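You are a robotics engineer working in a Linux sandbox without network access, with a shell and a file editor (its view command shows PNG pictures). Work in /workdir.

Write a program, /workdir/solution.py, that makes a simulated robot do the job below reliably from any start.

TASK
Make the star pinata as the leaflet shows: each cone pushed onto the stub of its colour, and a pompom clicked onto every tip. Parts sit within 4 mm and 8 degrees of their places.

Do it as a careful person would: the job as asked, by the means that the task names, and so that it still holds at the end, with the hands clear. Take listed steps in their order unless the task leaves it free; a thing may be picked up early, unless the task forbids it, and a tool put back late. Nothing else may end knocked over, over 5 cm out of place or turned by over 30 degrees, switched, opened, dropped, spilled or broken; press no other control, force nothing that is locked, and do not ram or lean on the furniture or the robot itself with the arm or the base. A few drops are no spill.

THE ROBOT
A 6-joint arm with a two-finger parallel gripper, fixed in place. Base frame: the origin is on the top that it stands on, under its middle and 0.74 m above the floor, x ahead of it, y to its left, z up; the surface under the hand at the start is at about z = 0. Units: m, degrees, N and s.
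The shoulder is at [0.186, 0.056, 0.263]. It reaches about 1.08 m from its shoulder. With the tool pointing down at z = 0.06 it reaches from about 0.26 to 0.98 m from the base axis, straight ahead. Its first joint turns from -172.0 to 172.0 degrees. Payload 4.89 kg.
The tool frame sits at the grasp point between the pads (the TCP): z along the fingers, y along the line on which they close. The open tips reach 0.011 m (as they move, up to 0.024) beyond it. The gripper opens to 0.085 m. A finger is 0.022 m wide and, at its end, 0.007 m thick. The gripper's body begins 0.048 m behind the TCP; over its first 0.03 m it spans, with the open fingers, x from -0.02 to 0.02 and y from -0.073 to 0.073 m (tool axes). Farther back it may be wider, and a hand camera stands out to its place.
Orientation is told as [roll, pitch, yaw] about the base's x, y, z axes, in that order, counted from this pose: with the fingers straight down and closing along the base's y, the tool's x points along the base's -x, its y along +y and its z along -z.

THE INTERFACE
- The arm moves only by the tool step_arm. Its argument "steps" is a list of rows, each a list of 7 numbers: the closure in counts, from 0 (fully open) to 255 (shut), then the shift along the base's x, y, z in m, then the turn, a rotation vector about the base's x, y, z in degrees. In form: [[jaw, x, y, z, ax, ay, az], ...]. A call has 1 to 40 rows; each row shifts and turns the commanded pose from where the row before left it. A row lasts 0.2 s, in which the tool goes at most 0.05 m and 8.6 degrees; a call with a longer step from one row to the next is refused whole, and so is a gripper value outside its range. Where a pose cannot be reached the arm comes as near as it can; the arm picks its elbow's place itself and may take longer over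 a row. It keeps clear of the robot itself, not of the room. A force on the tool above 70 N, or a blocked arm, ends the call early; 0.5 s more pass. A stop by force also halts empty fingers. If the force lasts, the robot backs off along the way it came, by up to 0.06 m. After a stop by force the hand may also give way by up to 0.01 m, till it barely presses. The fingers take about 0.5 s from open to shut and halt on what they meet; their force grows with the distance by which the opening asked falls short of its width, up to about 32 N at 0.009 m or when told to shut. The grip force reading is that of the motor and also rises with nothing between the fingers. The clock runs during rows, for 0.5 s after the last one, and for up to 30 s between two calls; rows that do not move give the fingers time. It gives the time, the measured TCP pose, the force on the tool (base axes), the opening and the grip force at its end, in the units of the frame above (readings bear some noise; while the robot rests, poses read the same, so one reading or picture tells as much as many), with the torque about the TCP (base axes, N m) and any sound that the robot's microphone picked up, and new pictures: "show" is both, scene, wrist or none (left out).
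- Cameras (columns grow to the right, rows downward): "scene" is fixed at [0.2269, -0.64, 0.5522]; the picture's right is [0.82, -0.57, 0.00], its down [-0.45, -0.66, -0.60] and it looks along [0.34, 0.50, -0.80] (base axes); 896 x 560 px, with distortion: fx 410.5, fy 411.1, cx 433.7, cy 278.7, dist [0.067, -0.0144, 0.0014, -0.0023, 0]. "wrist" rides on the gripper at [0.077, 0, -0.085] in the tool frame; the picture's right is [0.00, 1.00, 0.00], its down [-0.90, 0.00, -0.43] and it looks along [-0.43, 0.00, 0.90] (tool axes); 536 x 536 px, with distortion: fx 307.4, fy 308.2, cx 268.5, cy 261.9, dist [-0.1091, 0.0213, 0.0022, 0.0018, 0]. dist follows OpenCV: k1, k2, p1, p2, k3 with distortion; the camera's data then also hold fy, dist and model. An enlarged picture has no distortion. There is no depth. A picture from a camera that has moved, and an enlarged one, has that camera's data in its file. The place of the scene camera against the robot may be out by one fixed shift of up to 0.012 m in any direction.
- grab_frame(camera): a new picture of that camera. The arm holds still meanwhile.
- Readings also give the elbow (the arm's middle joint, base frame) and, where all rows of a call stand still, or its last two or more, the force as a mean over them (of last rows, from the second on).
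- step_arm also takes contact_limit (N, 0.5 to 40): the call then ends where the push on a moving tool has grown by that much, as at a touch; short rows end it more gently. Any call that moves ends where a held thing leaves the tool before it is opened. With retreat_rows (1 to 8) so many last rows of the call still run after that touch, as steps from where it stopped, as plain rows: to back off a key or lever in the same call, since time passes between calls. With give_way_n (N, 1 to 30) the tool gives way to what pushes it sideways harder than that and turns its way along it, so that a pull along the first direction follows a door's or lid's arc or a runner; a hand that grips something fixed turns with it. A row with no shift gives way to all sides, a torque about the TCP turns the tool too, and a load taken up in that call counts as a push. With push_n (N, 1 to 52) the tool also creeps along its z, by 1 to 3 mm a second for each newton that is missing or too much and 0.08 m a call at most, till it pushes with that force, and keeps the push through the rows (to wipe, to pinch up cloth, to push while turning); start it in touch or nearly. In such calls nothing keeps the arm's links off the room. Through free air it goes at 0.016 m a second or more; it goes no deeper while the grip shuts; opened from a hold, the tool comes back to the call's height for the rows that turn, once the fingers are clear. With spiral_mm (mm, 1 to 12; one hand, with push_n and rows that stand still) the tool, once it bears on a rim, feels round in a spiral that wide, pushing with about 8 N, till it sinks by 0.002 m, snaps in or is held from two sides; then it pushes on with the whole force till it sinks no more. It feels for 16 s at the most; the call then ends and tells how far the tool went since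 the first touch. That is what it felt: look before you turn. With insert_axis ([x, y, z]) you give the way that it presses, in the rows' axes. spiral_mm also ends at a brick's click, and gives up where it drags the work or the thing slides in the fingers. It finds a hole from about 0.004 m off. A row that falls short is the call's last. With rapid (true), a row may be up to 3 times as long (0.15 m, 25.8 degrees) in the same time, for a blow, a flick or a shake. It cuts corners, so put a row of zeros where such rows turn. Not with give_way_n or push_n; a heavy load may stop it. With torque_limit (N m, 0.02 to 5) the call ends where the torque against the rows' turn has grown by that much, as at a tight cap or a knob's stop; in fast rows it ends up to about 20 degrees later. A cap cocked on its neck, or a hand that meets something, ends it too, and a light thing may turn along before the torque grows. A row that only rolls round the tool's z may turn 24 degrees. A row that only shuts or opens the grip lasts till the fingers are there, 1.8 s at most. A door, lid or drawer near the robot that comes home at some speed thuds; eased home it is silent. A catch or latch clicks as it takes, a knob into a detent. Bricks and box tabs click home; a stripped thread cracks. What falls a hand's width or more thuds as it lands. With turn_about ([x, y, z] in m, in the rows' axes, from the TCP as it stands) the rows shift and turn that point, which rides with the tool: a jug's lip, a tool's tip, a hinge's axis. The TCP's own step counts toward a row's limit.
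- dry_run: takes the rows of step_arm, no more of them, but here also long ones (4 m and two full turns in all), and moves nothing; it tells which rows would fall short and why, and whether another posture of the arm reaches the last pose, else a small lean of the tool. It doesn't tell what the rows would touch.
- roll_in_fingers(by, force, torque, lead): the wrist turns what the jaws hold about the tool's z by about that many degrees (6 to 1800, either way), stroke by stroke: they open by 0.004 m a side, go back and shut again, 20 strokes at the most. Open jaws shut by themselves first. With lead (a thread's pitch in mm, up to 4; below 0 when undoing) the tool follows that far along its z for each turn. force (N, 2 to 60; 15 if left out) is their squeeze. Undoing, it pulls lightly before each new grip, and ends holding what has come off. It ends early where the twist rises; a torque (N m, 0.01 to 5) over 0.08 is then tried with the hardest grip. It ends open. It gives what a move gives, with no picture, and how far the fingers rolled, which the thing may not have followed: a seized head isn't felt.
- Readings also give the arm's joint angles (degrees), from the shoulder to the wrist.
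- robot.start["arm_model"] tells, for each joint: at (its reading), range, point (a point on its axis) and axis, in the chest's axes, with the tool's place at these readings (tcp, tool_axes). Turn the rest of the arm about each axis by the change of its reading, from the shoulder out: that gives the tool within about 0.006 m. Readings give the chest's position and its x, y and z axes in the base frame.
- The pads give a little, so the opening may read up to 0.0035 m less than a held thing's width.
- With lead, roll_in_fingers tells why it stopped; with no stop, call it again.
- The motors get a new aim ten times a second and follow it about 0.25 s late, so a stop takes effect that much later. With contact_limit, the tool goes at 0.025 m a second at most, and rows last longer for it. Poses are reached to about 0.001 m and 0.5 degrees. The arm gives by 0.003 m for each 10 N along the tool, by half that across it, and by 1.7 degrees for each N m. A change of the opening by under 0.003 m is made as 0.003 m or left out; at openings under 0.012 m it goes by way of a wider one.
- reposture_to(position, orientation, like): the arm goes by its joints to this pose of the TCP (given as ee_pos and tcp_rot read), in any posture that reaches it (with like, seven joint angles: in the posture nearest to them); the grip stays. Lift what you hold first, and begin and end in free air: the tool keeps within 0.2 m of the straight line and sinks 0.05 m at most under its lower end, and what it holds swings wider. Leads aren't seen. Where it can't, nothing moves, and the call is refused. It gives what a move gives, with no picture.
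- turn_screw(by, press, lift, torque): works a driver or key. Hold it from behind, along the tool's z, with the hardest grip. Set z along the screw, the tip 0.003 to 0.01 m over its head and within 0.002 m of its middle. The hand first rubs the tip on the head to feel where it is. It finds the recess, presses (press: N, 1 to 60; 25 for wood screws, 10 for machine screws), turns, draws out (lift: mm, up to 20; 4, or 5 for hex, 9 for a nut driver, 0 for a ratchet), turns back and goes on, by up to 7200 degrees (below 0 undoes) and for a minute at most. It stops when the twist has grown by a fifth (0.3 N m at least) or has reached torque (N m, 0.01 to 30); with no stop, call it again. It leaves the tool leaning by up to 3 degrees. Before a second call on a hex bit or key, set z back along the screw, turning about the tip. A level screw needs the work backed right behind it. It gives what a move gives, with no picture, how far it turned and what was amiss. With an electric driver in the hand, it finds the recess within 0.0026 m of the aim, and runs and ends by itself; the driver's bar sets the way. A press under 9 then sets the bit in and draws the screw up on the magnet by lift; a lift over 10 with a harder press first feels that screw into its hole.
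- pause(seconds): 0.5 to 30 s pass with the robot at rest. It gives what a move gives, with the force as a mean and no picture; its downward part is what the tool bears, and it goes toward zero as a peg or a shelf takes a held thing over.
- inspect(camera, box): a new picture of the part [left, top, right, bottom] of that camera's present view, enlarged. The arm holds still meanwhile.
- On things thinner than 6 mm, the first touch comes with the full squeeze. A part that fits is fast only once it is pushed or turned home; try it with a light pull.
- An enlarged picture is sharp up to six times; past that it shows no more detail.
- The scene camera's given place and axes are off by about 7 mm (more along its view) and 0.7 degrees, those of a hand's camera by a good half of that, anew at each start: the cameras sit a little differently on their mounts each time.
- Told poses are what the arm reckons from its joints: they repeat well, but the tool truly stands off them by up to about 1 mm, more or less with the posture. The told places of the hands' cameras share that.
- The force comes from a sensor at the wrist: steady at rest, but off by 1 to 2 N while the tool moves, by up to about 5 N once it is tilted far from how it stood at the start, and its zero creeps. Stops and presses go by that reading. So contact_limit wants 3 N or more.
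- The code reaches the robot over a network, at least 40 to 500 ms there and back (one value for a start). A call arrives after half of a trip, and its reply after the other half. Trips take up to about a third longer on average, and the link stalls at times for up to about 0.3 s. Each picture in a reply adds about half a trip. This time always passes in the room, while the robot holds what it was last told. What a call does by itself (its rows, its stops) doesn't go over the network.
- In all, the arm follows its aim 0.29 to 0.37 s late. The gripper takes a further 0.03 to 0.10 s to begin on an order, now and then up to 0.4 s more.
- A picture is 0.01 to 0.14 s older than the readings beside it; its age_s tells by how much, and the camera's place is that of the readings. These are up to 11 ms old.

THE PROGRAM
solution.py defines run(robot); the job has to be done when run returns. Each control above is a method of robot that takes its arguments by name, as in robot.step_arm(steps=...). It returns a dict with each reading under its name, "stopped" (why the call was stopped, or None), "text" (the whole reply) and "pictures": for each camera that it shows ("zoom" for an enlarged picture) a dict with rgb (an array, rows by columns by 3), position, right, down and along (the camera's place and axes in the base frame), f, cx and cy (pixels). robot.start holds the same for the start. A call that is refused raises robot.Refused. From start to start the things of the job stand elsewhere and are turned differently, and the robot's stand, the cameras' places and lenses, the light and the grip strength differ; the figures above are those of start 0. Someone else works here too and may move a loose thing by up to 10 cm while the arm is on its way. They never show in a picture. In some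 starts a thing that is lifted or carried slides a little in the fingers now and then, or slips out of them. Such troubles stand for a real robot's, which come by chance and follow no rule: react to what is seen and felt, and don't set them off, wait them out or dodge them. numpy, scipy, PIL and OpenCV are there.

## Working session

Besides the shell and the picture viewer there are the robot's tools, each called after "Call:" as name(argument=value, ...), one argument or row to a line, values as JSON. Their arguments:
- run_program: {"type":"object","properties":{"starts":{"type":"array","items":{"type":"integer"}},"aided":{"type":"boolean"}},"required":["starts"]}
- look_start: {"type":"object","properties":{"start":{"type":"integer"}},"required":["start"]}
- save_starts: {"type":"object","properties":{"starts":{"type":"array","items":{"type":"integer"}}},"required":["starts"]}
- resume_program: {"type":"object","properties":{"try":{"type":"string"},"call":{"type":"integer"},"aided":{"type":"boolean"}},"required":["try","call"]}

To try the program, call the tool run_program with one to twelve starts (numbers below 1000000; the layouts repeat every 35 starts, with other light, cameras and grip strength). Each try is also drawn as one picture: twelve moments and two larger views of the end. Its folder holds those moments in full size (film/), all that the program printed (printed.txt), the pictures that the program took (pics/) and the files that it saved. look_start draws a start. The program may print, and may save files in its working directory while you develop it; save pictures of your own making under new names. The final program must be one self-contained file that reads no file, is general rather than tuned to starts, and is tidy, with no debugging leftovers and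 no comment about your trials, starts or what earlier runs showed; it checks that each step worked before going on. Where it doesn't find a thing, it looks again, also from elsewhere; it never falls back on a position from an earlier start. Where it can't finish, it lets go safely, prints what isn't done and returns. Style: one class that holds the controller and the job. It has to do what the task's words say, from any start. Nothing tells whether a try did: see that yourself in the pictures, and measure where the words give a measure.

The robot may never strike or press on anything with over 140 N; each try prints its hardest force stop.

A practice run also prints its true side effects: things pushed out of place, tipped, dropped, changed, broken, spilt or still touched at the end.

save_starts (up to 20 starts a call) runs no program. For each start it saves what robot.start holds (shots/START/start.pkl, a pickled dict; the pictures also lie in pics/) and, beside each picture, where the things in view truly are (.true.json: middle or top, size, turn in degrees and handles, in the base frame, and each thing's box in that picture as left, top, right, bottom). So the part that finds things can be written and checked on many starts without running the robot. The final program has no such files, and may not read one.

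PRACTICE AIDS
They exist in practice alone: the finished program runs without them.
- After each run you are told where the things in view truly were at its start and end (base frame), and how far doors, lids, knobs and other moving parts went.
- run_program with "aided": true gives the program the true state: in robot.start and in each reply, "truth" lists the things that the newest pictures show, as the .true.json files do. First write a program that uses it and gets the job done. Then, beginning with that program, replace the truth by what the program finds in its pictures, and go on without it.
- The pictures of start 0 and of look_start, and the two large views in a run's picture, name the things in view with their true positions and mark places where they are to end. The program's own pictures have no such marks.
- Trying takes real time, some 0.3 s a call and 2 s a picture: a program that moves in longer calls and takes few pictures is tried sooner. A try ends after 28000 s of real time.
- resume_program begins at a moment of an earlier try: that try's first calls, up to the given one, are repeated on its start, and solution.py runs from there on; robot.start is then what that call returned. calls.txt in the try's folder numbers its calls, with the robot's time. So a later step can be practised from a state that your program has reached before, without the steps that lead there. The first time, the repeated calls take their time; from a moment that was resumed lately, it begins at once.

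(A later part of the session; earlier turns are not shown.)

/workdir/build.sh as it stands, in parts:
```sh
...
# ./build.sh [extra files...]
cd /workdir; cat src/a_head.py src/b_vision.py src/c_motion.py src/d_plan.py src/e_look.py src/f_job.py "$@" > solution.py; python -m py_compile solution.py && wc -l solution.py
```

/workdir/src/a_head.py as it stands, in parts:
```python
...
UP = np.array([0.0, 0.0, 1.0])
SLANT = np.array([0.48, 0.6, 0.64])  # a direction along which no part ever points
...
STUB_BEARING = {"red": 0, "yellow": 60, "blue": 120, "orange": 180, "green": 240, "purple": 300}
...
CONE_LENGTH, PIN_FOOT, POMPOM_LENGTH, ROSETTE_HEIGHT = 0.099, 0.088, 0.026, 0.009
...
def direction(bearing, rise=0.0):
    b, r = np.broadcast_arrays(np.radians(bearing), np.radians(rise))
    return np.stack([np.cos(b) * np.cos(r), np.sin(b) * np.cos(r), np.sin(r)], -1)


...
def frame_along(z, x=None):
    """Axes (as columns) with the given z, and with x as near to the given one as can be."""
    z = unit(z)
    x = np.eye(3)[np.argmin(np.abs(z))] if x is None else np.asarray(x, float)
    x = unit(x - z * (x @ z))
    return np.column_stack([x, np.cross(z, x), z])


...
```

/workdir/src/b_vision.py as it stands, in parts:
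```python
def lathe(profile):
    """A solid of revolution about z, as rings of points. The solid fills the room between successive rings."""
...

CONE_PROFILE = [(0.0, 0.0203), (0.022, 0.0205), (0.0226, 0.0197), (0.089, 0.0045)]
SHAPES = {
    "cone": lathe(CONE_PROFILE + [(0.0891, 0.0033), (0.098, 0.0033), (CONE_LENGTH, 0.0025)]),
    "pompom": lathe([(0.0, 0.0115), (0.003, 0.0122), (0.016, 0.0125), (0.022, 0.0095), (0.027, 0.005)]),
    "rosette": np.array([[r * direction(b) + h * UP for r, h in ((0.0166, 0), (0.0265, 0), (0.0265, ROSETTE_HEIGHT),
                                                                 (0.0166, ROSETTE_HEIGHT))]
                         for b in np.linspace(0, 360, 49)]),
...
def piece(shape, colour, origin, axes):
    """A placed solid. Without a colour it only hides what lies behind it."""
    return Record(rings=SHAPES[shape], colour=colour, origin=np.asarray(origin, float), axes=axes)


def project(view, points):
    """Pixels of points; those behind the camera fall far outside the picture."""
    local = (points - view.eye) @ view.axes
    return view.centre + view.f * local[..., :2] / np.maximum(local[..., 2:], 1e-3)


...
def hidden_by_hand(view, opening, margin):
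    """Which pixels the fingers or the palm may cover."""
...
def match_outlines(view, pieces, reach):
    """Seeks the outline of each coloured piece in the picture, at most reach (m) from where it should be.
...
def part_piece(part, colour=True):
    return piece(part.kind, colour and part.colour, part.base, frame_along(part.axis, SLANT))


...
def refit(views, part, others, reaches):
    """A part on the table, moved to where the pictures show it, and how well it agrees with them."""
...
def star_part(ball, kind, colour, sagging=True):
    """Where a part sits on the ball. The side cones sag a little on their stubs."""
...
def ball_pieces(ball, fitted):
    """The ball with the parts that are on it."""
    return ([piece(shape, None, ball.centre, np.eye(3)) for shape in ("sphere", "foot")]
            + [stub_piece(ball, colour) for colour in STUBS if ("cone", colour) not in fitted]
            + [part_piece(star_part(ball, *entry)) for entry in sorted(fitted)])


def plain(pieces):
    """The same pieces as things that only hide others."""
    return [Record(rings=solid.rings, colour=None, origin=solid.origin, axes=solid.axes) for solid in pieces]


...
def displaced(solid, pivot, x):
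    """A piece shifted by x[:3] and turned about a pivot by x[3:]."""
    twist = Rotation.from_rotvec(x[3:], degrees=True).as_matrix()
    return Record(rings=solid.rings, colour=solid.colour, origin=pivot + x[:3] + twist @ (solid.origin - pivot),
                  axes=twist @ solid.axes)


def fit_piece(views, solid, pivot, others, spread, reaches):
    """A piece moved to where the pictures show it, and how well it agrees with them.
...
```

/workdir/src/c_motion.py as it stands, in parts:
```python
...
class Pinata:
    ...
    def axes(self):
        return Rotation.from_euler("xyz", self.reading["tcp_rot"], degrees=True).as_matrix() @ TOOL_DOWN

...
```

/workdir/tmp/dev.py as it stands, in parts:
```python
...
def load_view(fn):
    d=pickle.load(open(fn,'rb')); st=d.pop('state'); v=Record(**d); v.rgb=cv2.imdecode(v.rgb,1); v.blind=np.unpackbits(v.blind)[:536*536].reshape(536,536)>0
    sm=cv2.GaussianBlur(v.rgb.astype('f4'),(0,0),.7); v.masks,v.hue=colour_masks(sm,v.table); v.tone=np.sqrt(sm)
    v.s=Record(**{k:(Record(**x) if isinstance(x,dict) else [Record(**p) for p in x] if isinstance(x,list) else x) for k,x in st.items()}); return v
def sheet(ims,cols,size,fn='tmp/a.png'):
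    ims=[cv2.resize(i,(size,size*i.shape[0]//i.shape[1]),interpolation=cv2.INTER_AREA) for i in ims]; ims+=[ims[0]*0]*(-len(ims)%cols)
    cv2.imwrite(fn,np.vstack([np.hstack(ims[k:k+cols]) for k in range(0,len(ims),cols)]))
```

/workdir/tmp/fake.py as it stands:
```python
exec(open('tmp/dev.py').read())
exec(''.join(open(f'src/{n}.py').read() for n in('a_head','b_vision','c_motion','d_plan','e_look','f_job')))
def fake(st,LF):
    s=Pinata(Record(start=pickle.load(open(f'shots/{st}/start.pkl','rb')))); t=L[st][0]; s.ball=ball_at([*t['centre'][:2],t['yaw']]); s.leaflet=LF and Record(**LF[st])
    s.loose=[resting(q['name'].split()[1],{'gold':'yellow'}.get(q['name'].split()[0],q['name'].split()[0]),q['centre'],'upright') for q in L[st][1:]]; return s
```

```bash
cd /workdir && cat tmp/dev.py tmp/sh.py; ls runs; ls runs/022_start21 | head -20; cat runs/022_start21/log.txt | cut -c1-260 | tail -90
```

```text
import pickle,glob,sys,time,numpy as np,cv2
np.set_printoptions(suppress=True,precision=4,linewidth=170)
L=pickle.load(open('/workdir/tmp/layouts.pkl','rb'))
def proj(p,X):
    A=np.c_[p['right'],p['down'],p['along']]; d=(np.array(X,float).reshape(-1,3)-p['position'])@A
    K=np.array([[p['f'],0,p['cx']],[0,p.get('fy',p['f']),p['cy']],[0,0,1]])
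    u=cv2.projectPoints(d,np.zeros(3),np.zeros(3),K,np.array(p.get('dist',[0]*5),float))[0][:,0]
    u[(d[:,2]<0.01)|(np.abs(d[:,:2]).max(1)>1.2*d[:,2])]=-99; return u
def raw_view(p):
    rgb=p['rgb']; f=p['f']; c=np.array([p['cx'],p['cy']])
    if 'dist' in p:
        K=np.array([[p['f'],0,p['cx']],[0,p['fy'],p['cy']],[0,0,1]]); f=0.92*f; N=np.array([[f,0,c[0]],[0,f,c[1]],[0,0,1]])
        rgb=cv2.undistort(rgb,K,np.array(p['dist'],float),None,N)
    return Record(rgb=rgb,f=f,centre=c,eye=np.array(p['position']),axes=np.c_[p['right'],p['down'],p['along']])
def truth_pieces(T):
    out=[]
    for t in T:
        c=np.array(t['centre']); n=t['name'].split()
        if n[-1]=='ball':
            c[2]=BALL_HEIGHT; A=turn('z',t['yaw']); out+=[piece('sphere',None,c,A),piece('foot','foot',c,A),piece('top stub','pink stub',c,A)]+[piece('side stub',k+' stub',c,A@frame_along(direction(b,STUB_RISE))) for k,b in STUB_BEARING.items()]
        elif len(n)>1: out.append(piece(n[1],n[0],c*[1,1,0],np.eye(3)))
    return out
def tool_of(r): return np.array(r['ee_pos']),Rotation.from_euler('xyz',r['tcp_rot'],degrees=True).as_matrix()@TOOL_DOWN
def balance(st): return TABLE_TINT*130
def full_view(p,r,bal=None,margin=None):
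    v=raw_view(p); v.tool=tool_of(r); v.told=(v.eye,v.axes)
    v.blind=hidden_by_hand(v,r['gripper_width'],margin or (0.006 if 'dist' in p else 0.0015))|(v.rgb.max(-1)==0)*('dist' in p)
    sm=cv2.GaussianBlur(v.rgb.astype('f4'),(0,0),.7); v.table=table_colour(v.rgb,v.blind,TABLE_TINT*130 if bal is None else bal); v.masks,v.hue=colour_masks(sm,v.table); v.tone=np.sqrt(sm); return v
def draw(v,pieces,k=1):
    im=cv2.resize(v.rgb[:,:,::-1],None,fx=k,fy=k,interpolation=cv2.INTER_CUBIC); w=Record(**vars(v)); w.rgb=im; w.f=v.f*k; w.centre=(v.centre+.5)*k-.5
    for s in pieces: cv2.drawContours(im,cv2.findContours(silhouette(w,s),cv2.RETR_LIST,cv2.CHAIN_APPROX_NONE)[0],-1,(255,255,0),1)
    return im
def load_view(fn):
    d=pickle.load(open(fn,'rb')); st=d.pop('state'); v=Record(**d); v.rgb=cv2.imdecode(v.rgb,1); v.blind=np.unpackbits(v.blind)[:536*536].reshape(536,536)>0
    sm=cv2.GaussianBlur(v.rgb.astype('f4'),(0,0),.7); v.masks,v.hue=colour_masks(sm,v.table); v.tone=np.sqrt(sm)
    v.s=Record(**{k:(Record(**x) if isinstance(x,dict) else [Record(**p) for p in x] if isinstance(x,list) else x) for k,x in st.items()}); return v
def sheet(ims,cols,size,fn='tmp/a.png'):
    ims=[cv2.resize(i,(size,size*i.shape[0]//i.shape[1]),interpolation=cv2.INTER_AREA) for i in ims]; ims+=[ims[0]*0]*(-len(ims)%cols)
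    cv2.imwrite(fn,np.vstack([np.hstack(ims[k:k+cols]) for k in range(0,len(ims),cols)]))
import sys,glob; exec(open('/workdir/tmp/dev.py').read())
run,cols,size=sys.argv[1],int(sys.argv[2]),int(sys.argv[3]); ims=[]
for n in sys.argv[4:]:
    f=glob.glob(f'/workdir/runs/{run}/v{int(n):03d}_*.jpg'); ims.append(cv2.imread(f[0]) if f else cv2.imdecode(pickle.load(open(f'/workdir/runs/{run}/v{int(n):03d}.pkl','rb'))['rgb'],1)[:,:,::-1].copy()); cv2.putText(ims[-1],n,(5,25),0,.8,(0,255,255),2)
sheet(ims,cols,size,'/workdir/tmp/a.png')
003_start7
004_start7
005_start28
006_start28
007_start28
007_start8
008_start28
009_start28
010_start28
011_start28
012_start28
013_start28
014_start28
015_start28
016_start15
016_start17
016_start22
016_start30
016_start8
017_start22
018_start22
019_start22
020_start33
020_start5
020_start9
021_start21
022_start21
calls.txt
film
film.png
log.txt
pics
printed.txt
solution.py
t0.txt
v001.pkl
v002.pkl
v003.pkl
v004.pkl
v005.pkl
v006.pkl
v007.pkl
v008.pkl
v009.pkl
v009_ball.jpg
v010.pkl
v011.pkl
[492]   fit_piece orange [73] shift [-0.2, -0.5, 0.3] tilt 0.2 share 0.97
[534]   slide 20.3/20.0 end(h,v) [-0.2, 1.4] 2(-0.3,0.4):3.2(-0.4,1.5) 2(-0.4,0.5):3.2(-0.7,1.3) 2(-0.4,0.4):1.1(-1.0,1.7) 2(-0.3,0.2):3.6(-0.3,1.8) 2(-0.4,0.6):2.4(-0.1,0.3) 3(-1.1,1.6):1.4(1.4,-0.8) 20(-0.2,1.4):3.0(0.4,0.8)
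[544] look_at_ball -> (75, [546.0, -354.2], 338.1, 11)
[549] pick ('cone', 'yellow', 'upright', [330.8, -76.4], 52)
[553]   refit 77 [1.0, -1.3] share 0.91
[559]   fit_piece yellow [78] shift [0.7, -0.1, 0.1] tilt 1.0 share 0.95
[559] pick -> (0.0396, 11.3)
[559] fit ('cone', 'yellow')
[569]   fit_piece yellow [79, 80] shift [0.8, 0.0, 0.7] tilt 0.2 share 0.84
[570]   fit_piece yellow [81] shift [0.5, -0.0, -0.8] tilt 0.1 share 0.97
[597]   slide 3.0/20.0 end(h,v) [-0.1, 0.6] 2(-0.0,0.0):2.2(0.6,0.6) 2(0.2,-0.0):3.8(-0.1,0.5) 3(0.1,0.0):3.4(-0.3,0.9) 3(0.1,0.0):3.1(-0.2,1.0) 3(-0.1,0.5):2.4(1.5,-0.6) 3(-0.1,0.6):2.5(1.5,-0.2)
[600] SETBACK the cone does not go on ['advance:1459', 'fetch:1477', 'g:1543', 'fit:1329']
[606] look_at_ball -> (83, [546.0, -353.5], 338.1, 10)
[606] fit ('cone', 'yellow')
[615]   fit_piece yellow [84, 85] shift [0.4, -0.9, 0.4] tilt 0.1 share 0.82
[616]   fit_piece yellow [86] shift [0.1, 0.1, -0.3] tilt 1.0 share 1.00
[652]   slide 20.3/20.0 end(h,v) [0.4, 1.6] 1(-0.1,-0.4):-1.0(0.3,0.3) 3(-0.1,0.6):2.2(-0.0,1.0) 3(-0.1,0.6):1.3(0.2,1.2) 4(0.3,0.9):0.1(-1.4,1.8) 5(0.3,0.9):1.0(-1.9,2.7) 6(-0.3,1.0):-0.5(2.0,1.6) 8(-0.6,1.2):0.6(2.3,1.0) 10(0.5,1.6):0.1(-1.5,0.1) 12(0.1,2.2)
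[660] look_at_ball -> (88, [546.3, -354.1], 338.0, 10)
[664] pick ('cone', 'blue', 'upright', [668.4, -398.0], 52)
[672]   refit 90 [1.7, 2.0] share 0.86
[680]   fit_piece blue [91] shift [0.8, -0.0, 0.1] tilt 1.1 share 0.92
[680] pick -> (0.0387, 10.7)
[680] fit ('cone', 'blue')
[690]   fit_piece blue [92, 93] shift [-0.5, 0.3, 0.9] tilt 0.1 share 0.81
[692]   fit_piece blue [94] shift [1.0, 0.3, -0.4] tilt 0.0 share 0.97
[733]   slide 21.6/20.0 end(h,v) [-1.5, 1.5] 3(-0.1,0.5):0.9(-0.4,0.4) 3(-0.2,0.4):2.4(-0.3,3.4) 3(-0.1,0.3):0.8(-0.0,3.1) 3(-0.4,0.6):3.6(0.4,1.1) 4(-0.1,1.2):0.3(-0.9,0.4) 4(-0.2,1.5):0.6(-2.3,0.5) 6(-1.3,1.5):0.4(1.4,-0.2) 8(-0.2,1.7):-0.2(-1.0,-0.9) 10(-0.
[742] look_at_ball -> (96, [546.6, -355.2], 337.6, 9)
[747] pick ('rosette', 'yellow', 'upright', [428.0, -78.6], 0)
[753]   refit 98 [0.9, -1.2] share 0.57
[763]   fit_piece yellow [99] shift [0.5, -0.4, 0.6] tilt 0.1 share 0.67
[763] pick -> (0.0543, 24.2)
[763] fit ('rosette', 'pink')
[772]   fit_piece pink [100, 101] shift [-0.4, -0.5, 0.5] tilt 0.3 share 0.83
[773]   fit_piece yellow [102] shift [-0.1, -0.1, 0.3] tilt 0.1 share 0.56
[816]   slide 28.3/29.0 end(h,v) [0.0, -0.6] 4(0.7,-0.2):0.6(-0.4,0.7) 26(0.0,0.7):1.5(-1.1,-2.0) 28(-0.1,-0.6):3.9(1.4,1.5) 28(0.0,-0.6):5.6(1.1,-0.7)
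[824] look_at_ball -> (104, [547.0, -355.5], 337.6, 8)
[828] pick ('cone', 'pink', 'upright', [668.5, -250.8], 52)
[832]   refit 106 [0.5, 0.2] share 0.87
[842]   fit_piece pink [107] shift [0.7, -0.0, 0.1] tilt 1.6 share 0.94
[842] pick -> (0.04, 13.1)
[842] fit ('cone', 'pink')
[852]   fit_piece pink [108, 109] shift [0.3, 0.1, 0.4] tilt 0.3 share 0.52
[853]   fit_piece pink [110] shift [0.4, -0.0, 0.2] tilt 0.2 share 0.90
[891]   slide 20.7/20.0 end(h,v) [-0.5, -1.2] 2(0.1,0.1):2.5(-0.0,-0.3) 2(-0.1,-0.3):3.4(-0.9,-1.3) 3(-0.1,-0.3):4.7(-0.6,-1.2) 5(-0.1,-0.4):0.6(-0.8,-2.2) 21(-0.6,-1.4):3.0(0.2,0.2) 21(-0.5,-1.2):5.2(-0.3,-1.5)
[900] look_at_ball -> (112, [546.7, -355.4], 337.7, 7)
[904] pick ('pompom', 'white', 'upright', [415.7, -238.0], 42)
[910]   refit 114 [1.5, -3.4] share 0.68
[920]   fit_piece white [115] shift [-1.2, 2.7, 0.3] tilt 0.0 share 0.57
[920] pick -> (0.0237, 17.6)
[920] fit ('pompom', 'pink')
[929]   fit_piece pink [116, 117] shift [0.0, 0.1, 1.2] tilt 0.9 share 0.62
[930]   fit_piece white [118] shift [0.0, 0.4, 0.2] tilt 0.0 share 0.53
[959]   slide 1.2/11.0 end(h,v) [0.4, 0.5] 1(0.2,0.5):2.7(0.1,0.1) 1(0.2,0.4):5.2(0.1,0.1) 1(0.2,0.4):4.9(-0.2,0.2) 1(0.2,-0.5):7.4(0.7,1.1) 1(-0.1,0.3):5.0(-0.3,0.6) 1(-0.2,0.4):4.9(-0.4,0.4) 1(-0.1,0.3):7.3(-0.4,0.7) 1(0.4,0.7):4.6(-0.4,-0.1) 1(0.4,0.5):6.8(
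[986]   slide 1.1/11.0 end(h,v) [0.1, 0.4] 1(-0.3,-0.0):2.4(0.0,0.2) 1(-0.2,-0.1):4.5(0.2,0.3) 1(0.0,0.1):6.9(-0.1,0.0) 1(0.0,0.1):6.8(0.2,0.0) 1(0.0,-0.0):4.7(0.3,0.2) 1(0.1,-0.1):6.5(0.2,0.2) 1(0.1,-0.2):6.9(0.2,0.2) 1(0.1,-0.3):4.8(0.7,0.4) 1(0.1,0.4):6.5(0
[1013]   slide 10.5/11.0 end(h,v) [0.4, 0.2] -1(0.1,0.1):1.0(0.2,0.6) 0(0.3,-0.0):1.0(0.8,0.4) 1(0.2,0.0):1.4(-0.1,0.1) 2(0.4,0.1):2.9(0.4,0.1) 3(-0.6,0.4):1.0(0.2,-0.4) 4(0.5,0.2):1.2(0.3,-0.4) 5(0.5,-0.1):0.9(0.7,0.1) 7(0.4,0.1):1.2(0.0,-0.2) 8(0.5,0.2):0.9(
[1020] look_at_ball -> (120, [546.8, -355.1], 337.6, 6)
[1020] STRUCK OFF {('cone', 'pink')}
[1020] survey [('cone', 'pink')]
[1085] SETBACK there is no free way for the arm ['g:1543', 'survey:1107', 'go_and_look:1059', 'travel:922']
[1106] look_at_ball -> (133, [547.0, -355.4], 337.7, 6)
[1106] survey [('cone', 'pink')]
[1166] SETBACK there is no free way for the arm ['g:1543', 'survey:1107', 'go_and_look:1059', 'travel:922']
[1178] look_at_ball -> (145, [546.9, -355.1], 337.7, 6)
[1178] survey [('cone', 'pink')]
[1236] SETBACK there is no free way for the arm ['g:1543', 'survey:1107', 'go_and_look:1059', 'travel:922']
[1250] look_at_ball -> (157, [546.8, -355.1], 337.7, 6)
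[1250] survey [('cone', 'pink')]
[1285] CUT None ['wrist_force: [-0.4, 0.5, -1.0]', 'gripper_width: 0.0404', 'grip_force: 0.1', "out of reach, approached as far as the arm can: row 4 (row 4: the arm would meet the robot's body; short by 0.008 m and 1.0 degrees)"]
[1285] SETBACK the arm was stopped on its way ['g:1543', 'survey:1107', 'go_and_look:1059', 'travel:938']
[1292] look_at_ball -> (165, [546.5, -354.9], 337.7, 6)
[1292] survey [('cone', 'pink')]
[1341] SETBACK there is no free way for the arm ['g:1543', 'survey:1107', 'go_and_look:1059', 'travel:922']
[1358] look_at_ball -> (175, [546.2, -355.0], 337.6, 6)
[1358] survey [('cone', 'pink')]
[1402] SETBACK there is no free way for the arm ['g:1543', 'survey:1107', 'go_and_look:1059', 'travel:922']
[1420] look_at_ball -> (185, [546.7, -355.0], 337.7, 6)
[1420] survey [('cone', 'pink')]
[1503] SETBACK there is no free way for the arm ['g:1543', 'survey:1107', 'go_and_look:1059', 'travel:922']
[1523] look_at_ball -> (198, [546.9, -355.1], 337.7, 7)
[1523] survey [('cone', 'pink')]
[1566] CUT None ['wrist_force: [0.2, -0.5, -0.6]', 'gripper_width: 0.0404', 'grip_force: 0.0', "out of reach, approached as far as the arm can: row 27 (row 27: the arm would meet the robot's body; short by 0.012 m and 4.0 degrees)"]
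[1566] SETBACK the arm was stopped on its way ['g:1543', 'survey:1107', 'go_and_look:1059', 'travel:938']
[1571] look_at_ball -> (207, [546.6, -354.8], 337.6, 7)
[1571] survey [('cone', 'pink')]
[1607] CUT None ['wrist_force: [0.4, -0.2, -0.8]', 'gripper_width: 0.0404', 'grip_force: 0.0', "out of reach, approached as far as the arm can: row 10 (row 10: the arm would meet the robot's body; short by 0.009 m and 1.0 degrees)"]
[1607] SETBACK the arm was stopped on its way ['g:1543', 'survey:1107', 'go_and_look:1059', 'travel:938']
[1612] look_at_ball -> (215, [547.1, -355.0], 337.7, 7)
[1612] survey [('cone', 'pink')]
[1648] CUT None ['wrist_force: [-0.1, -0.1, -1.0]', 'gripper_width: 0.0404', 'grip_force: 0.2', "out of reach, approached as far as the arm can: row 23 (row 23: the arm would meet the robot's body; short by 0.02 m and 2.0 degrees)"]
[1648] SETBACK the arm was stopped on its way ['g:1543', 'survey:1107', 'go_and_look:1059', 'travel:938']
```

```bash
cd /workdir && python - <<'E'
exec(open('tmp/fake.py').read())
ims=[load_view(f'runs/022_start21/v{n:03d}.pkl').rgb[:,:,::-1] for n in (114,115,118,116)]
sheet(ims,2,536)
E
```

```text
(no output)
```

View /workdir/tmp/a.png

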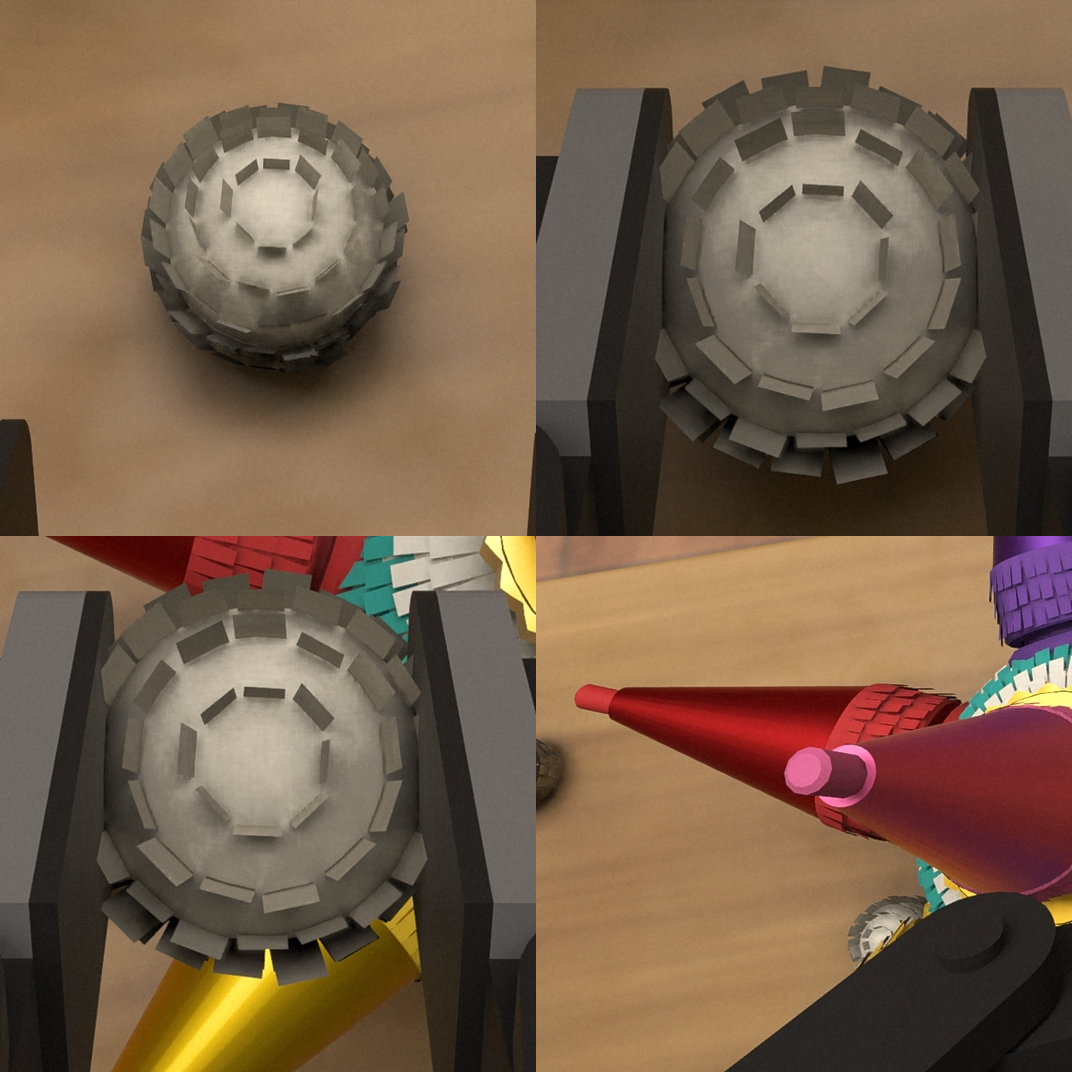

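```bash
cd /workdir && head -12 runs/022_start21/calls.txt | cut -c1-150; grep -n "" runs/022_start21/calls.txt | awk -F'[ :]+' '{print}' | sed -n '590,600p' | cut -c1-150; cat shots/21/pics/000_scene.true.json | head -c 900; cat runs/022_start21/printed.txt | head; nproc; free -g
```

```text
1 1.2 s step_arm
2 3.4 s step_arm
3 4.4 s pause
4 4.5 s grab_frame
5 7.8 s step_arm
6 8.9 s pause
7 9.0 s grab_frame
8 14.5 s step_arm
9 15.6 s pause
10 15.7 s grab_frame
11 18.8 s step_arm
12 19.8 s pause
590:590 857.6 s step_arm
591:591 858.6 s step_arm
592:592 859.5 s step_arm
593:593 860.5 s step_arm
594:594 861.6 s pause
595:595 863.1 s step_arm
596:596 864.7 s step_arm
597:597 866.3 s step_arm
598:598 867.8 s step_arm
599:599 869.4 s step_arm
600:600 871.0 s step_arm
{"time_s": 0.0, "things": [{"name": "pinata ball", "centre": [0.441, -0.381, 0.092], "size": [0.154, 0.143, 0.183], "yaw": -21.0, "tilt": 0, "foot_top_z": [0.0, 0.183], "box": [366, 367, 457, 464]}, {"name": "red cone", "centre": [0.778, -0.323, 0.05], "size": [0.041, 0.041, 0.099], "yaw": -110.0, "tilt": 0, "foot_top_z": [0.0, 0.099], "box": [544, 331, 567, 366]}, {"name": "yellow cone", "centre": [0.33, -0.077, 0.05], "size": [0.041, 0.041, 0.099], "yaw": 149.0, "tilt": 0, "foot_top_z": [0.0, 0.099], "box": [326, 296, 346, 331]}, {"name": "blue cone", "centre": [0.668, -0.397, 0.05], "size": [0.041, 0.041, 0.099], "yaw": 4.0, "tilt": 0, "foot_top_z": [0.0, 0.099], "box": [514, 379, 538, 414]}, {"name": "orange cone", "centre": [0.352, -0.204, 0.05], "size": [0.041, 0.041, 0.099], "yaw": -135.0, "tilt": 0, "foot_top_z": [0.0, 0.099], "box": [342, 340, 364, 375]}, {"name": "green cone", Not finished, as the arm was stopped on its way. Not done: cone on pink, pompom on pink, pompom on green, pompom on purple, pompom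 on red, pompom on yellow, pompom on blue, pompom on orange
fitted 8 clicked 0 setbacks 13 pics 221 cpu 101
2
               total        used        free      shared  buff/cache   available
Mem:               3           0           3           0           0           3
Swap:              0           0           0
```

```bash
cd /workdir && grep -n "fit_piece\|pick\|slide" runs/022_start21/log.txt | cut -c1-110 | head -36; python tmp/sh.py 022_start21 2 536 77 78 79 81
```

```text
13:[219] pick ('cone', 'red', 'upright', [778.2, -323.6], 52)
15:[235]   fit_piece red [46] shift [0.6, 0.2, 0.1] tilt 1.1 share 1.00
16:[235] pick -> (0.0396, 10.3)
18:[248]   fit_piece red [47, 48] shift [0.2, -0.5, 0.6] tilt 0.0 share 0.87
19:[250]   fit_piece red [49] shift [0.0, -0.9, -0.7] tilt 0.2 share 1.00
20:[291]   slide 20.8/20.0 end(h,v) [-0.1, 1.3] 2(-0.1,0.1):2.5(0.4,1.5) 3(-0.3,0.5):2.3(0.1,0.9) 4(0.0,0.7):-
22:[303] pick ('cone', 'green', 'upright', [537.0, -125.2], 52)
24:[319]   fit_piece green [54] shift [0.2, -0.8, 0.1] tilt 1.1 share 0.98
25:[319] pick -> (0.04, 13.5)
27:[329]   fit_piece green [55, 56] shift [-1.0, -0.8, 1.1] tilt 0.2 share 0.83
28:[330]   fit_piece green [57] shift [-0.5, 0.4, -0.2] tilt 0.1 share 0.95
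29:[370]   slide 20.4/20.0 end(h,v) [0.6, 2.2] 1(0.5,0.2):0.5(-0.2,0.9) 2(0.3,0.8):2.9(-0.3,1.3) 2(-0.3,0.4):0
31:[382] pick ('cone', 'purple', 'upright', [541.3, -227.7], 52)
33:[392]   fit_piece purple [62] shift [0.2, -0.5, 0.2] tilt 1.0 share 0.89
34:[392] pick -> (0.0393, 9.4)
36:[403]   fit_piece purple [63, 64] shift [-0.5, -0.9, 0.6] tilt 0.2 share 0.83
37:[404]   fit_piece purple [65] shift [-0.2, -0.3, -0.3] tilt 0.2 share 1.00
38:[448]   slide 20.4/20.0 end(h,v) [-0.2, 1.0] 2(-0.4,-0.4):1.2(0.8,0.2) 3(0.3,0.3):2.8(0.5,1.3) 3(0.4,0.3):3
40:[461] pick ('cone', 'orange', 'upright', [352.9, -203.5], 52)
42:[480]   fit_piece orange [70] shift [-0.2, -1.2, 0.2] tilt 1.5 share 1.00
43:[480] pick -> (0.04, 11.8)
45:[491]   fit_piece orange [71, 72] shift [-0.5, 0.1, 0.6] tilt 0.1 share 0.86
46:[492]   fit_piece orange [73] shift [-0.2, -0.5, 0.3] tilt 0.2 share 0.97
47:[534]   slide 20.3/20.0 end(h,v) [-0.2, 1.4] 2(-0.3,0.4):3.2(-0.4,1.5) 2(-0.4,0.5):3.2(-0.7,1.3) 2(-0.4,0.4
49:[549] pick ('cone', 'yellow', 'upright', [330.8, -76.4], 52)
51:[559]   fit_piece yellow [78] shift [0.7, -0.1, 0.1] tilt 1.0 share 0.95
52:[559] pick -> (0.0396, 11.3)
54:[569]   fit_piece yellow [79, 80] shift [0.8, 0.0, 0.7] tilt 0.2 share 0.84
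55:[570]   fit_piece yellow [81] shift [0.5, -0.0, -0.8] tilt 0.1 share 0.97
56:[597]   slide 3.0/20.0 end(h,v) [-0.1, 0.6] 2(-0.0,0.0):2.2(0.6,0.6) 2(0.2,-0.0):3.8(-0.1,0.5) 3(0.1,0.0):3
60:[615]   fit_piece yellow [84, 85] shift [0.4, -0.9, 0.4] tilt 0.1 share 0.82
61:[616]   fit_piece yellow [86] shift [0.1, 0.1, -0.3] tilt 1.0 share 1.00
62:[652]   slide 20.3/20.0 end(h,v) [0.4, 1.6] 1(-0.1,-0.4):-1.0(0.3,0.3) 3(-0.1,0.6):2.2(-0.0,1.0) 3(-0.1,0.6
64:[664] pick ('cone', 'blue', 'upright', [668.4, -398.0], 52)
66:[680]   fit_piece blue [91] shift [0.8, -0.0, 0.1] tilt 1.1 share 0.92
67:[680] pick -> (0.0387, 10.7)
```

View /workdir/tmp/a.png

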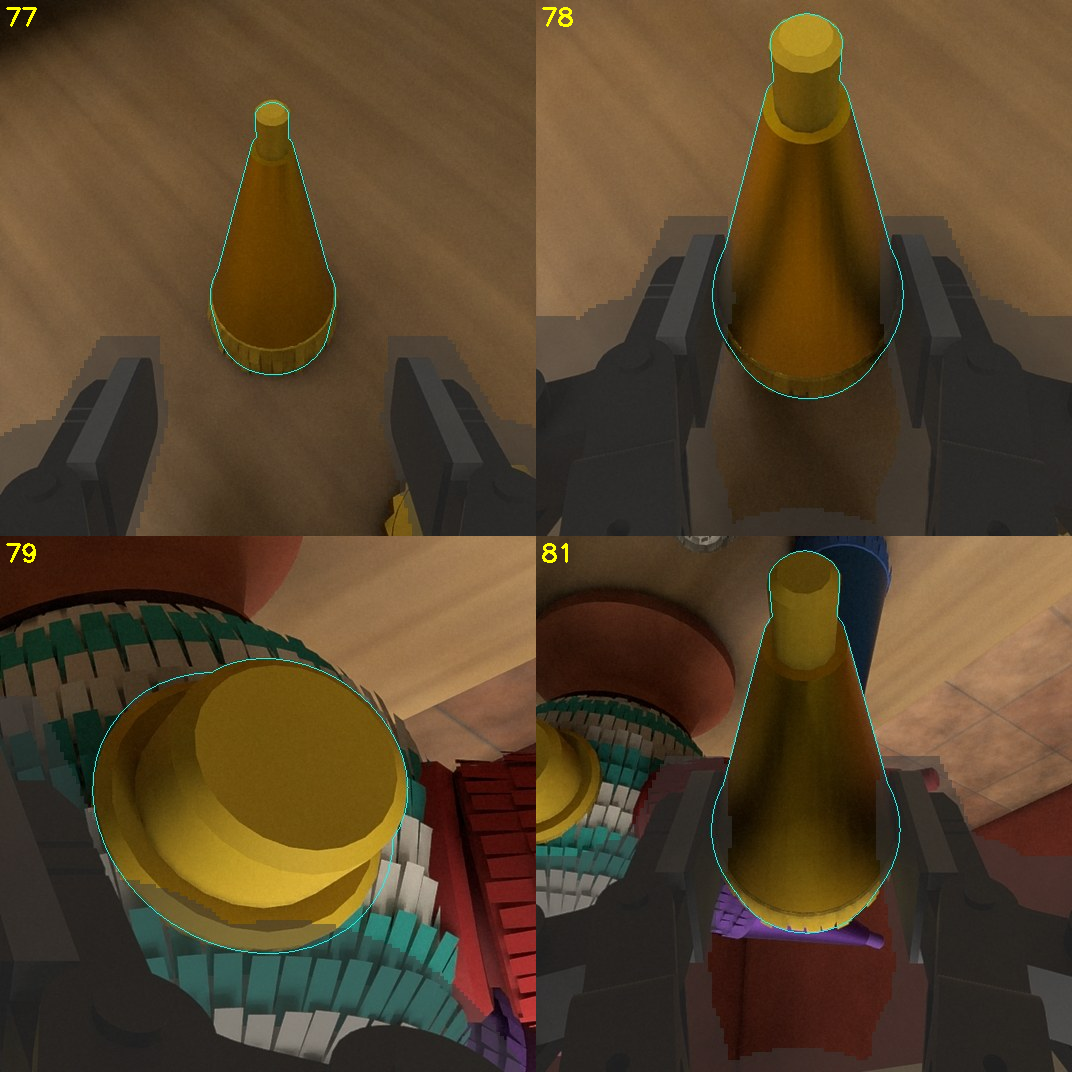

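```bash
cd /workdir && cat > tmp/cal_cone.py <<'E'
exec(open('tmp/fake.py').read())
import re
prof=eval(sys.argv[1]) if len(sys.argv)>1 else None
if prof: SHAPES['cone']=lathe(prof)
run='runs/022_start21'
log=open(run+'/log.txt').read()
# held views straight after the pick
res=[]
def resid(v,solid,others=[]):
    for idx,local,normals,gap,pixel in match_outlines(v,[solid]+others,0.002):
        if idx==0: return np.c_[local[:,2],gap*pixel]
for n in (46,54,62,70,78,91,107):
    v=load_view(f'{run}/v{n:03d}.pkl'); h=v.s.held; tcp,ax=v.tool
    v.blind=hidden_by_hand(v,v.s.width,0.0015)
    solid=piece('cone',h.colour,tcp+ax@h.base,frame_along(ax@h.axis,SLANT))
    piv=solid.origin+0.014*solid.axes[:,2]
    r,sh=fit_piece([v],solid,piv,[],(0.003,0.0005,6.0),(0.005,0.0025,0.0012))
    r0,sh0=fit_piece([v],solid,piv,[],(0.003,0.002,0.01),(0.005,0.0025,0.0012))
    A=frame_along(h.axis,(0,1,0))
    d=lambda r:((ax.T@(r.origin-solid.origin))@A*1e3).round(2)
    print(n,h.colour,'free',d(r),np.degrees((ax.T@r.axes[:,2])@A)[:2].round(2),round(sh,2),'| rigid',d(r0),round(sh0,2))
    res.append(resid(v,r0))
def show(res):
    R=np.vstack(res); R=R[~np.isnan(R[:,1])]
    for z in np.unique(R[:,0].round(4)):
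        g=R[np.abs(R[:,0]-z)<6e-5,1]*1e3; print('  z %.4f n %d med %.2f'%(z,len(g),np.median(g)))
show(res)
print('pick views'); res=[]
for n in (45,53,61,69,77,90,106):
    v=load_view(f'{run}/v{n:03d}.pkl'); c=load_view(f'{run}/v{n+1:03d}.pkl').s.held.colour
    part=[p for p in v.s.loose if p.kind=='cone' and p.colour==c][0]
    p,sh=refit([v],part,[],(0.008,0.004,0.002,0.0015)); res.append(resid(v,part_piece(p))); print(n,(p.spot*1e3).round(1),round(sh,2),end='; ')
print(); show(res)
print('star views'); res=[]
for n in (96,104,112,120):
    v=load_view(f'{run}/v{n:03d}.pkl')
    for c in STUB_BEARING:
        p=star_part(v.s.ball,'cone',c); s=part_piece(p)
        r,sh=fit_piece([v],s,p.base,plain([q for q in ball_pieces(v.s.ball,v.s.fitted) if q.colour!=c or q.rings is not SHAPES['cone']]),(0.003,0.003,3),(0.004,0.002,0.0015))
        x=resid(v,r); 
        if x is not None and sh>.6: res.append(x)
show(res)
E
python tmp/cal_cone.py
```

```text
46 red free [-0.38 -0.71  0.1 ] [0.17 1.03] 0.99 | rigid [-0.12 -0.6   1.57] 1.0
54 green free [-0.78 -0.44  0.13] [0.06 1.14] 0.98 | rigid [-0.69 -0.35  1.83] 0.97
62 purple free [-0.48  0.    0.15] [0.05 1.14] 0.9 | rigid [-0.37  0.06  1.86] 0.91
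70 orange free [ 0.76 -1.19  0.21] [-0.37  1.4 ] 1.0 | rigid [ 0.26 -1.08  2.34] 1.0
78 yellow free [ 0.36 -0.93  0.06] [0.05 1.05] 0.95 | rigid [ 0.41 -0.7   1.46] 0.96
91 blue free [-0.41 -0.96  0.04] [0.17 1.07] 0.91 | rigid [-0.13 -0.8   1.54] 0.93
107 pink free [-0.38 -1.07  0.1 ] [0.39 1.28] 0.94 | rigid [ 0.19 -0.79  1.85] 0.95
  z 0.0000 n 186 med 0.08
  z 0.0120 n 58 med 0.17
  z 0.0220 n 20 med 0.33
  z 0.0470 n 15 med -0.17
  z 0.0587 n 79 med -0.25
  z 0.0704 n 131 med -0.17
  z 0.0821 n 132 med -0.17
  z 0.0890 n 101 med -0.17
  z 0.0928 n 58 med 0.00
  z 0.0980 n 177 med 0.00
  z 0.0990 n 66 med 0.17
pick views
45 [ 779.5 -321.7] 0.9; 53 [ 537.8 -125.8] 0.87; 61 [ 541.4 -226.1] 0.83; 69 [ 352.5 -204.7] 0.88; 77 [331.7 -77.7] 0.91; 90 [ 670.2 -396. ] 0.86; 106 [ 669.  -250.6] 0.87; 
  z 0.0000 n 333 med 0.53
  z 0.0120 n 56 med 0.94
  z 0.0220 n 167 med 0.27
  z 0.0236 n 47 med 0.13
  z 0.0353 n 54 med 0.00
  z 0.0470 n 102 med 0.00
  z 0.0587 n 114 med 0.00
  z 0.0704 n 136 med 0.13
  z 0.0821 n 120 med 0.27
  z 0.0890 n 79 med 0.27
  z 0.0928 n 56 med 0.27
  z 0.0980 n 95 med 0.27
  z 0.0990 n 54 med 0.81
star views
  z 0.0000 n 386 med 0.38
  z 0.0120 n 656 med 0.76
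  z 0.0220 n 353 med 0.38
  z 0.0226 n 46 med 0.38
  z 0.0236 n 403 med 0.00
  z 0.0353 n 739 med 0.00
  z 0.0470 n 743 med 0.00
  z 0.0587 n 753 med 0.00
  z 0.0704 n 754 med 0.00
  z 0.0821 n 593 med 0.00
  z 0.0890 n 366 med 0.00
  z 0.0891 n 1 med 1.14
  z 0.0928 n 266 med 0.00
  z 0.0980 n 214 med 0.38
  z 0.0990 n 148 med 1.13
```

```bash
cd /workdir && cat > tmp/cal_cone2.py <<'E'
exec(open('tmp/fake.py').read())
from scipy.optimize import least_squares
run='runs/022_start21'
# profile params (mm): r0 r1 r2 r3 z4 r4 r5 z6 chamfer
P0=np.array([20.3,20.4,20.5,19.7,89,4.5,3.3,99,0.9])
def rings(P):
    r0,r1,r2,r3,z4,r4,r5,z6,c=P/1e3
    st=[(0,r0),(.007,r1),(.014,r1),(.022,r2)]+[(.0226+t*(z4-.0226),r3+t*(r4-r3)) for t in np.linspace(0,1,8)]+[(z4+1e-4,r5),((z4+z6)/2,r5),(z6-c,r5),(z6,r5-c)]
    return np.array([r*direction(np.arange(0,360,5.))+z*UP for z,r in st])
items=[]
for n in (46,54,62,70,78,91,107):
    v=load_view(f'{run}/v{n:03d}.pkl'); h=v.s.held; tcp,ax=v.tool; v.blind=hidden_by_hand(v,v.s.width,0.0015)
    items.append(Record(v=v,s=piece('cone',h.colour,tcp+ax@h.base,frame_along(ax@h.axis,SLANT)),o=[],w=np.array([3,3,.3,.3,.3]),tz=1,tag='held'))
    u=load_view(f'{run}/v{n-1:03d}.pkl'); part=[p for p in u.s.loose if p.kind=='cone' and p.colour==h.colour][0]
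    p,sh=refit([u],part,[],(0.008,0.004,0.002,0.0015)); items.append(Record(v=u,s=part_piece(p),o=[],w=np.array([3,3,.3,.01,.01]),tz=1,tag='pick'))
for n in (96,112,116):
    v=load_view(f'{run}/v{n:03d}.pkl')
    for c in STUB_BEARING if n!=116 else ['red']:
        p=star_part(v.s.ball,'cone',c); o=plain([q for q in ball_pieces(v.s.ball,v.s.fitted) if q.colour!=c or q.rings is not SHAPES['cone']])
        r,sh=fit_piece([v],part_piece(p),p.base,o,(0.003,0.003,3),(0.004,0.002,0.0015))
        if sh>.6: items.append(Record(v=v,s=r,o=o,w=np.array([2,2,2,2,2]),tz=0,tag='star'))
N=len(items); x=np.r_[P0,0,np.zeros(5*N)]
def placed(it,x,k):
    d=x[10+5*k:15+5*k]; A=it.s.axes
    s=displaced(it.s,it.s.origin,np.r_[A@(d[:3]+[0,0,it.tz*x[9]])/1e3,A[:,:2]@d[3:]]); return s
for rep in range(3):
    R=rings(x[:9]); M=[]
    for k,it in enumerate(items):
        s=placed(it,x,k); s.rings=R
        for idx,local,normals,gap,pixel in match_outlines(it.v,[s]+it.o,0.002 if rep==0 else 0.0015):
            if idx==0:
                ok=~np.isnan(gap); i=cKDTree(R.reshape(-1,3)).query(local[ok])[1]
                M.append((k,i,normals[ok],(project(it.v,s.origin+local[ok]@s.axes.T)*normals[ok]).sum(1)+gap[ok],pixel))
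    def f(x):
        R=rings(x[:9]).reshape(-1,3); out=[]
        for k,i,nn,t,pixel in M:
            s=placed(items[k],x,k); out.append(((project(items[k].v,s.origin+R[i]@s.axes.T)*nn).sum(1)-t)*pixel/max(0.0002,pixel)/2)
        return np.concatenate(out+[x[10:]/np.concatenate([it.w for it in items]),(x[:9]-P0)/2,[x[9]/1.5]])
    x=least_squares(f,x,loss='soft_l1',max_nfev=12).x; print(x[:10].round(2))
for k,it in enumerate(items):
    if it.tag=='held':
        h=it.v.s.held; ax=it.v.tool[1]; s=placed(it,x,k); A=frame_along(h.axis,(0,1,0)); print(((ax.T@(s.origin-it.s.origin))@A*1e3).round(2),np.degrees((ax.T@s.axes[:,2])@A)[:2].round(2))
E
python tmp/cal_cone2.py
```

```text
[20.86 21.18 20.5  19.27 87.96  4.5   3.3  99.09  1.59  1.96]
[20.99 21.33 20.3  19.2  87.6   4.52  3.34 98.92  1.66  2.15]
[21.06 21.36 20.14 19.12 87.18  4.55  3.34 98.83  1.92  2.53]
[-0.41  0.05  2.26] [ 0.19 -0.02]
[-0.82  0.38  2.37] [0.09 0.02]
[-0.53  0.77  2.43] [ 0.08 -0.01]
[ 0.69 -0.38  2.68] [-0.3   0.13]
[ 0.48 -0.    2.14] [-0.04 -0.02]
[-0.39 -0.16  2.19] [0.16 0.02]
[-0.23 -0.23  2.45] [0.29 0.08]
```

```bash
cd /workdir && python tmp/cal_cone.py "[(0,.0211),(.014,.0212),(.022,.0203),(.0226,.0194),(.0878,.0045),(.0879,.0033),(.098,.0033),(.099,.0025)]" | head -20
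```

```text
46 red free [-0.31  0.21  0.39] [0.13 0.38] 1.0 | rigid [-0.13  0.12  1.13] 1.0
54 green free [-0.83  0.43  0.44] [0.1  0.53] 0.98 | rigid [-0.69  0.33  1.43] 0.97
62 purple free [-0.67  0.88  0.39] [0.16 0.54] 0.92 | rigid [-0.41  0.8   1.38] 0.92
70 orange free [ 0.76 -0.22  0.47] [-0.37  0.75] 1.0 | rigid [ 0.26 -0.4   1.9 ] 1.0
78 yellow free [0.36 0.18 0.38] [0.04 0.29] 0.96 | rigid [ 0.42 -0.02  1.11] 0.95
91 blue free [-0.36 -0.02  0.29] [0.14 0.48] 0.91 | rigid [-0.13 -0.04  1.1 ] 0.93
107 pink free [-0.38 -0.07  0.35] [0.38 0.62] 0.94 | rigid [ 0.17 -0.15  1.47] 0.94
  z 0.0000 n 188 med 0.00
  z 0.0120 n 61 med 0.08
  z 0.0140 n 12 med 0.04
  z 0.0468 n 15 med 0.00
  z 0.0585 n 75 med 0.00
  z 0.0702 n 137 med 0.08
  z 0.0819 n 120 med 0.17
  z 0.0878 n 94 med 0.25
  z 0.0927 n 79 med 0.00
  z 0.0980 n 172 med 0.00
  z 0.0990 n 64 med -0.17
pick views
45 [ 778.9 -322.3] 0.97; 53 [ 536.7 -125.8] 0.98; 61 [ 540.9 -226.9] 0.94; 69 [ 353.2 -204.1] 0.95; 77 [331.  -77.2] 0.95; 90 [ 669.4 -396.3] 0.9; 106 [ 668.4 -250.8] 0.92; 
```

```bash
cd /workdir && python - <<'E'
import re
s=open('src/b_vision.py').read()
s=s.replace('''CONE_PROFILE = [(0.0, 0.0203), (0.022, 0.0205), (0.0226, 0.0197), (0.089, 0.0045)]
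SHAPES = {
    "cone": lathe(CONE_PROFILE + [(0.0891, 0.0033), (0.098, 0.0033), (CONE_LENGTH, 0.0025)]),''','''SHAPES = {
    "cone": lathe([(0.0, 0.0211), (0.014, 0.0212), (0.022, 0.0203), (0.0226, 0.0194), (PIN_FOOT, 0.0046),
                   (PIN_FOOT + 1e-4, 0.0033), (0.098, 0.0033), (CONE_LENGTH, 0.0025)]),''')
open('src/b_vision.py','w').write(s)
E
grep -n CONE_PROFILE src/*.py; ls runs/00[5-9]* runs/01[0-5]*/ | grep -v "^$" | tr '\n' ' ' | cut -c1-1500; python - <<'E'
import os; os.chdir('/workdir')
exec(open('tmp/fake.py').read())
ims=[]
for n in (114,115,118):
    v=load_view(f'runs/022_start21/v{n:03d}.pkl'); sm=cv2.GaussianBlur(v.rgb.astype('f4'),(0,0),.7)/v.table
    r=np.log(sm[...,2]/sm[...,0]); ims.append(cv2.applyColorMap(np.clip(r*300+100,0,255).astype('u1'),cv2.COLORMAP_JET))
    im=v.rgb[:,:,::-1].copy(); h,s,val=cv2.split(cv2.cvtColor(sm.astype('f4'),cv2.COLOR_RGB2HSV)); m=(h>175)&(h<240)&(s>.1)&(s<.5)&(val>.12); im[m]=im[m]//2+[0,100,0]; ims.append(im)
sheet(ims[::2]+ims[1::2],3,360)
E
```

```text
runs/005_start28: ball0.pkl ball0.png ball1.pkl ball1.png ball2.pkl ball2.png ball3.pkl ball3.png ball4.pkl ball4.png base0.pkl base0.png calls.txt film film.png hand0.pkl hand0.png hand1.pkl hand1.png hand2.pkl hand2.png hand3.pkl hand3.png part0.pkl part0.png part1.pkl part1.png part2.pkl part2.png part3.pkl part3.png pics printed.txt solution.py runs/006_start28: above.pkl above.png calls.txt film film.png held.pkl held.png held_s.pkl held_s.png on.pkl on.png pics printed.txt solution.py runs/007_start28: above.pkl above.png calls.txt film film.png held.pkl held.png off.pkl off.png off2.pkl off2.png on.pkl on.png pics printed.txt solution.py runs/007_start8: calls.txt film film.png hand0.pkl hand0.png hand1.pkl hand1.png hand2.pkl hand2.png hand3.pkl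 hand3.png hand4.pkl hand4.png pics printed.txt solution.py runs/008_start28: calls.txt end.pkl end.png film film.png on.pkl on.png pics printed.txt ros.pkl ros.png solution.py runs/009_start28: calls.txt film film.png pabove.pkl pabove.png pheld.pkl pheld.png pics poff.pkl poff.png pon.pkl pon.png printed.txt solution.py runs/010_start28/: calls.txt end.pkl end.png film film.png green_after.pkl green_after.png green_before.pkl green_before.png orange_after.pkl orange_after.png orange_before.pkl orange_before.png pics printed.txt purple_after.pkl purple_after.png purple_before.pkl purple_before.png solution.py up0.pkl up0.png up1.pkl up1.png runs/011_start28/: calls.txt film film.png pics printed.txt solution.py runs/012_start2
```

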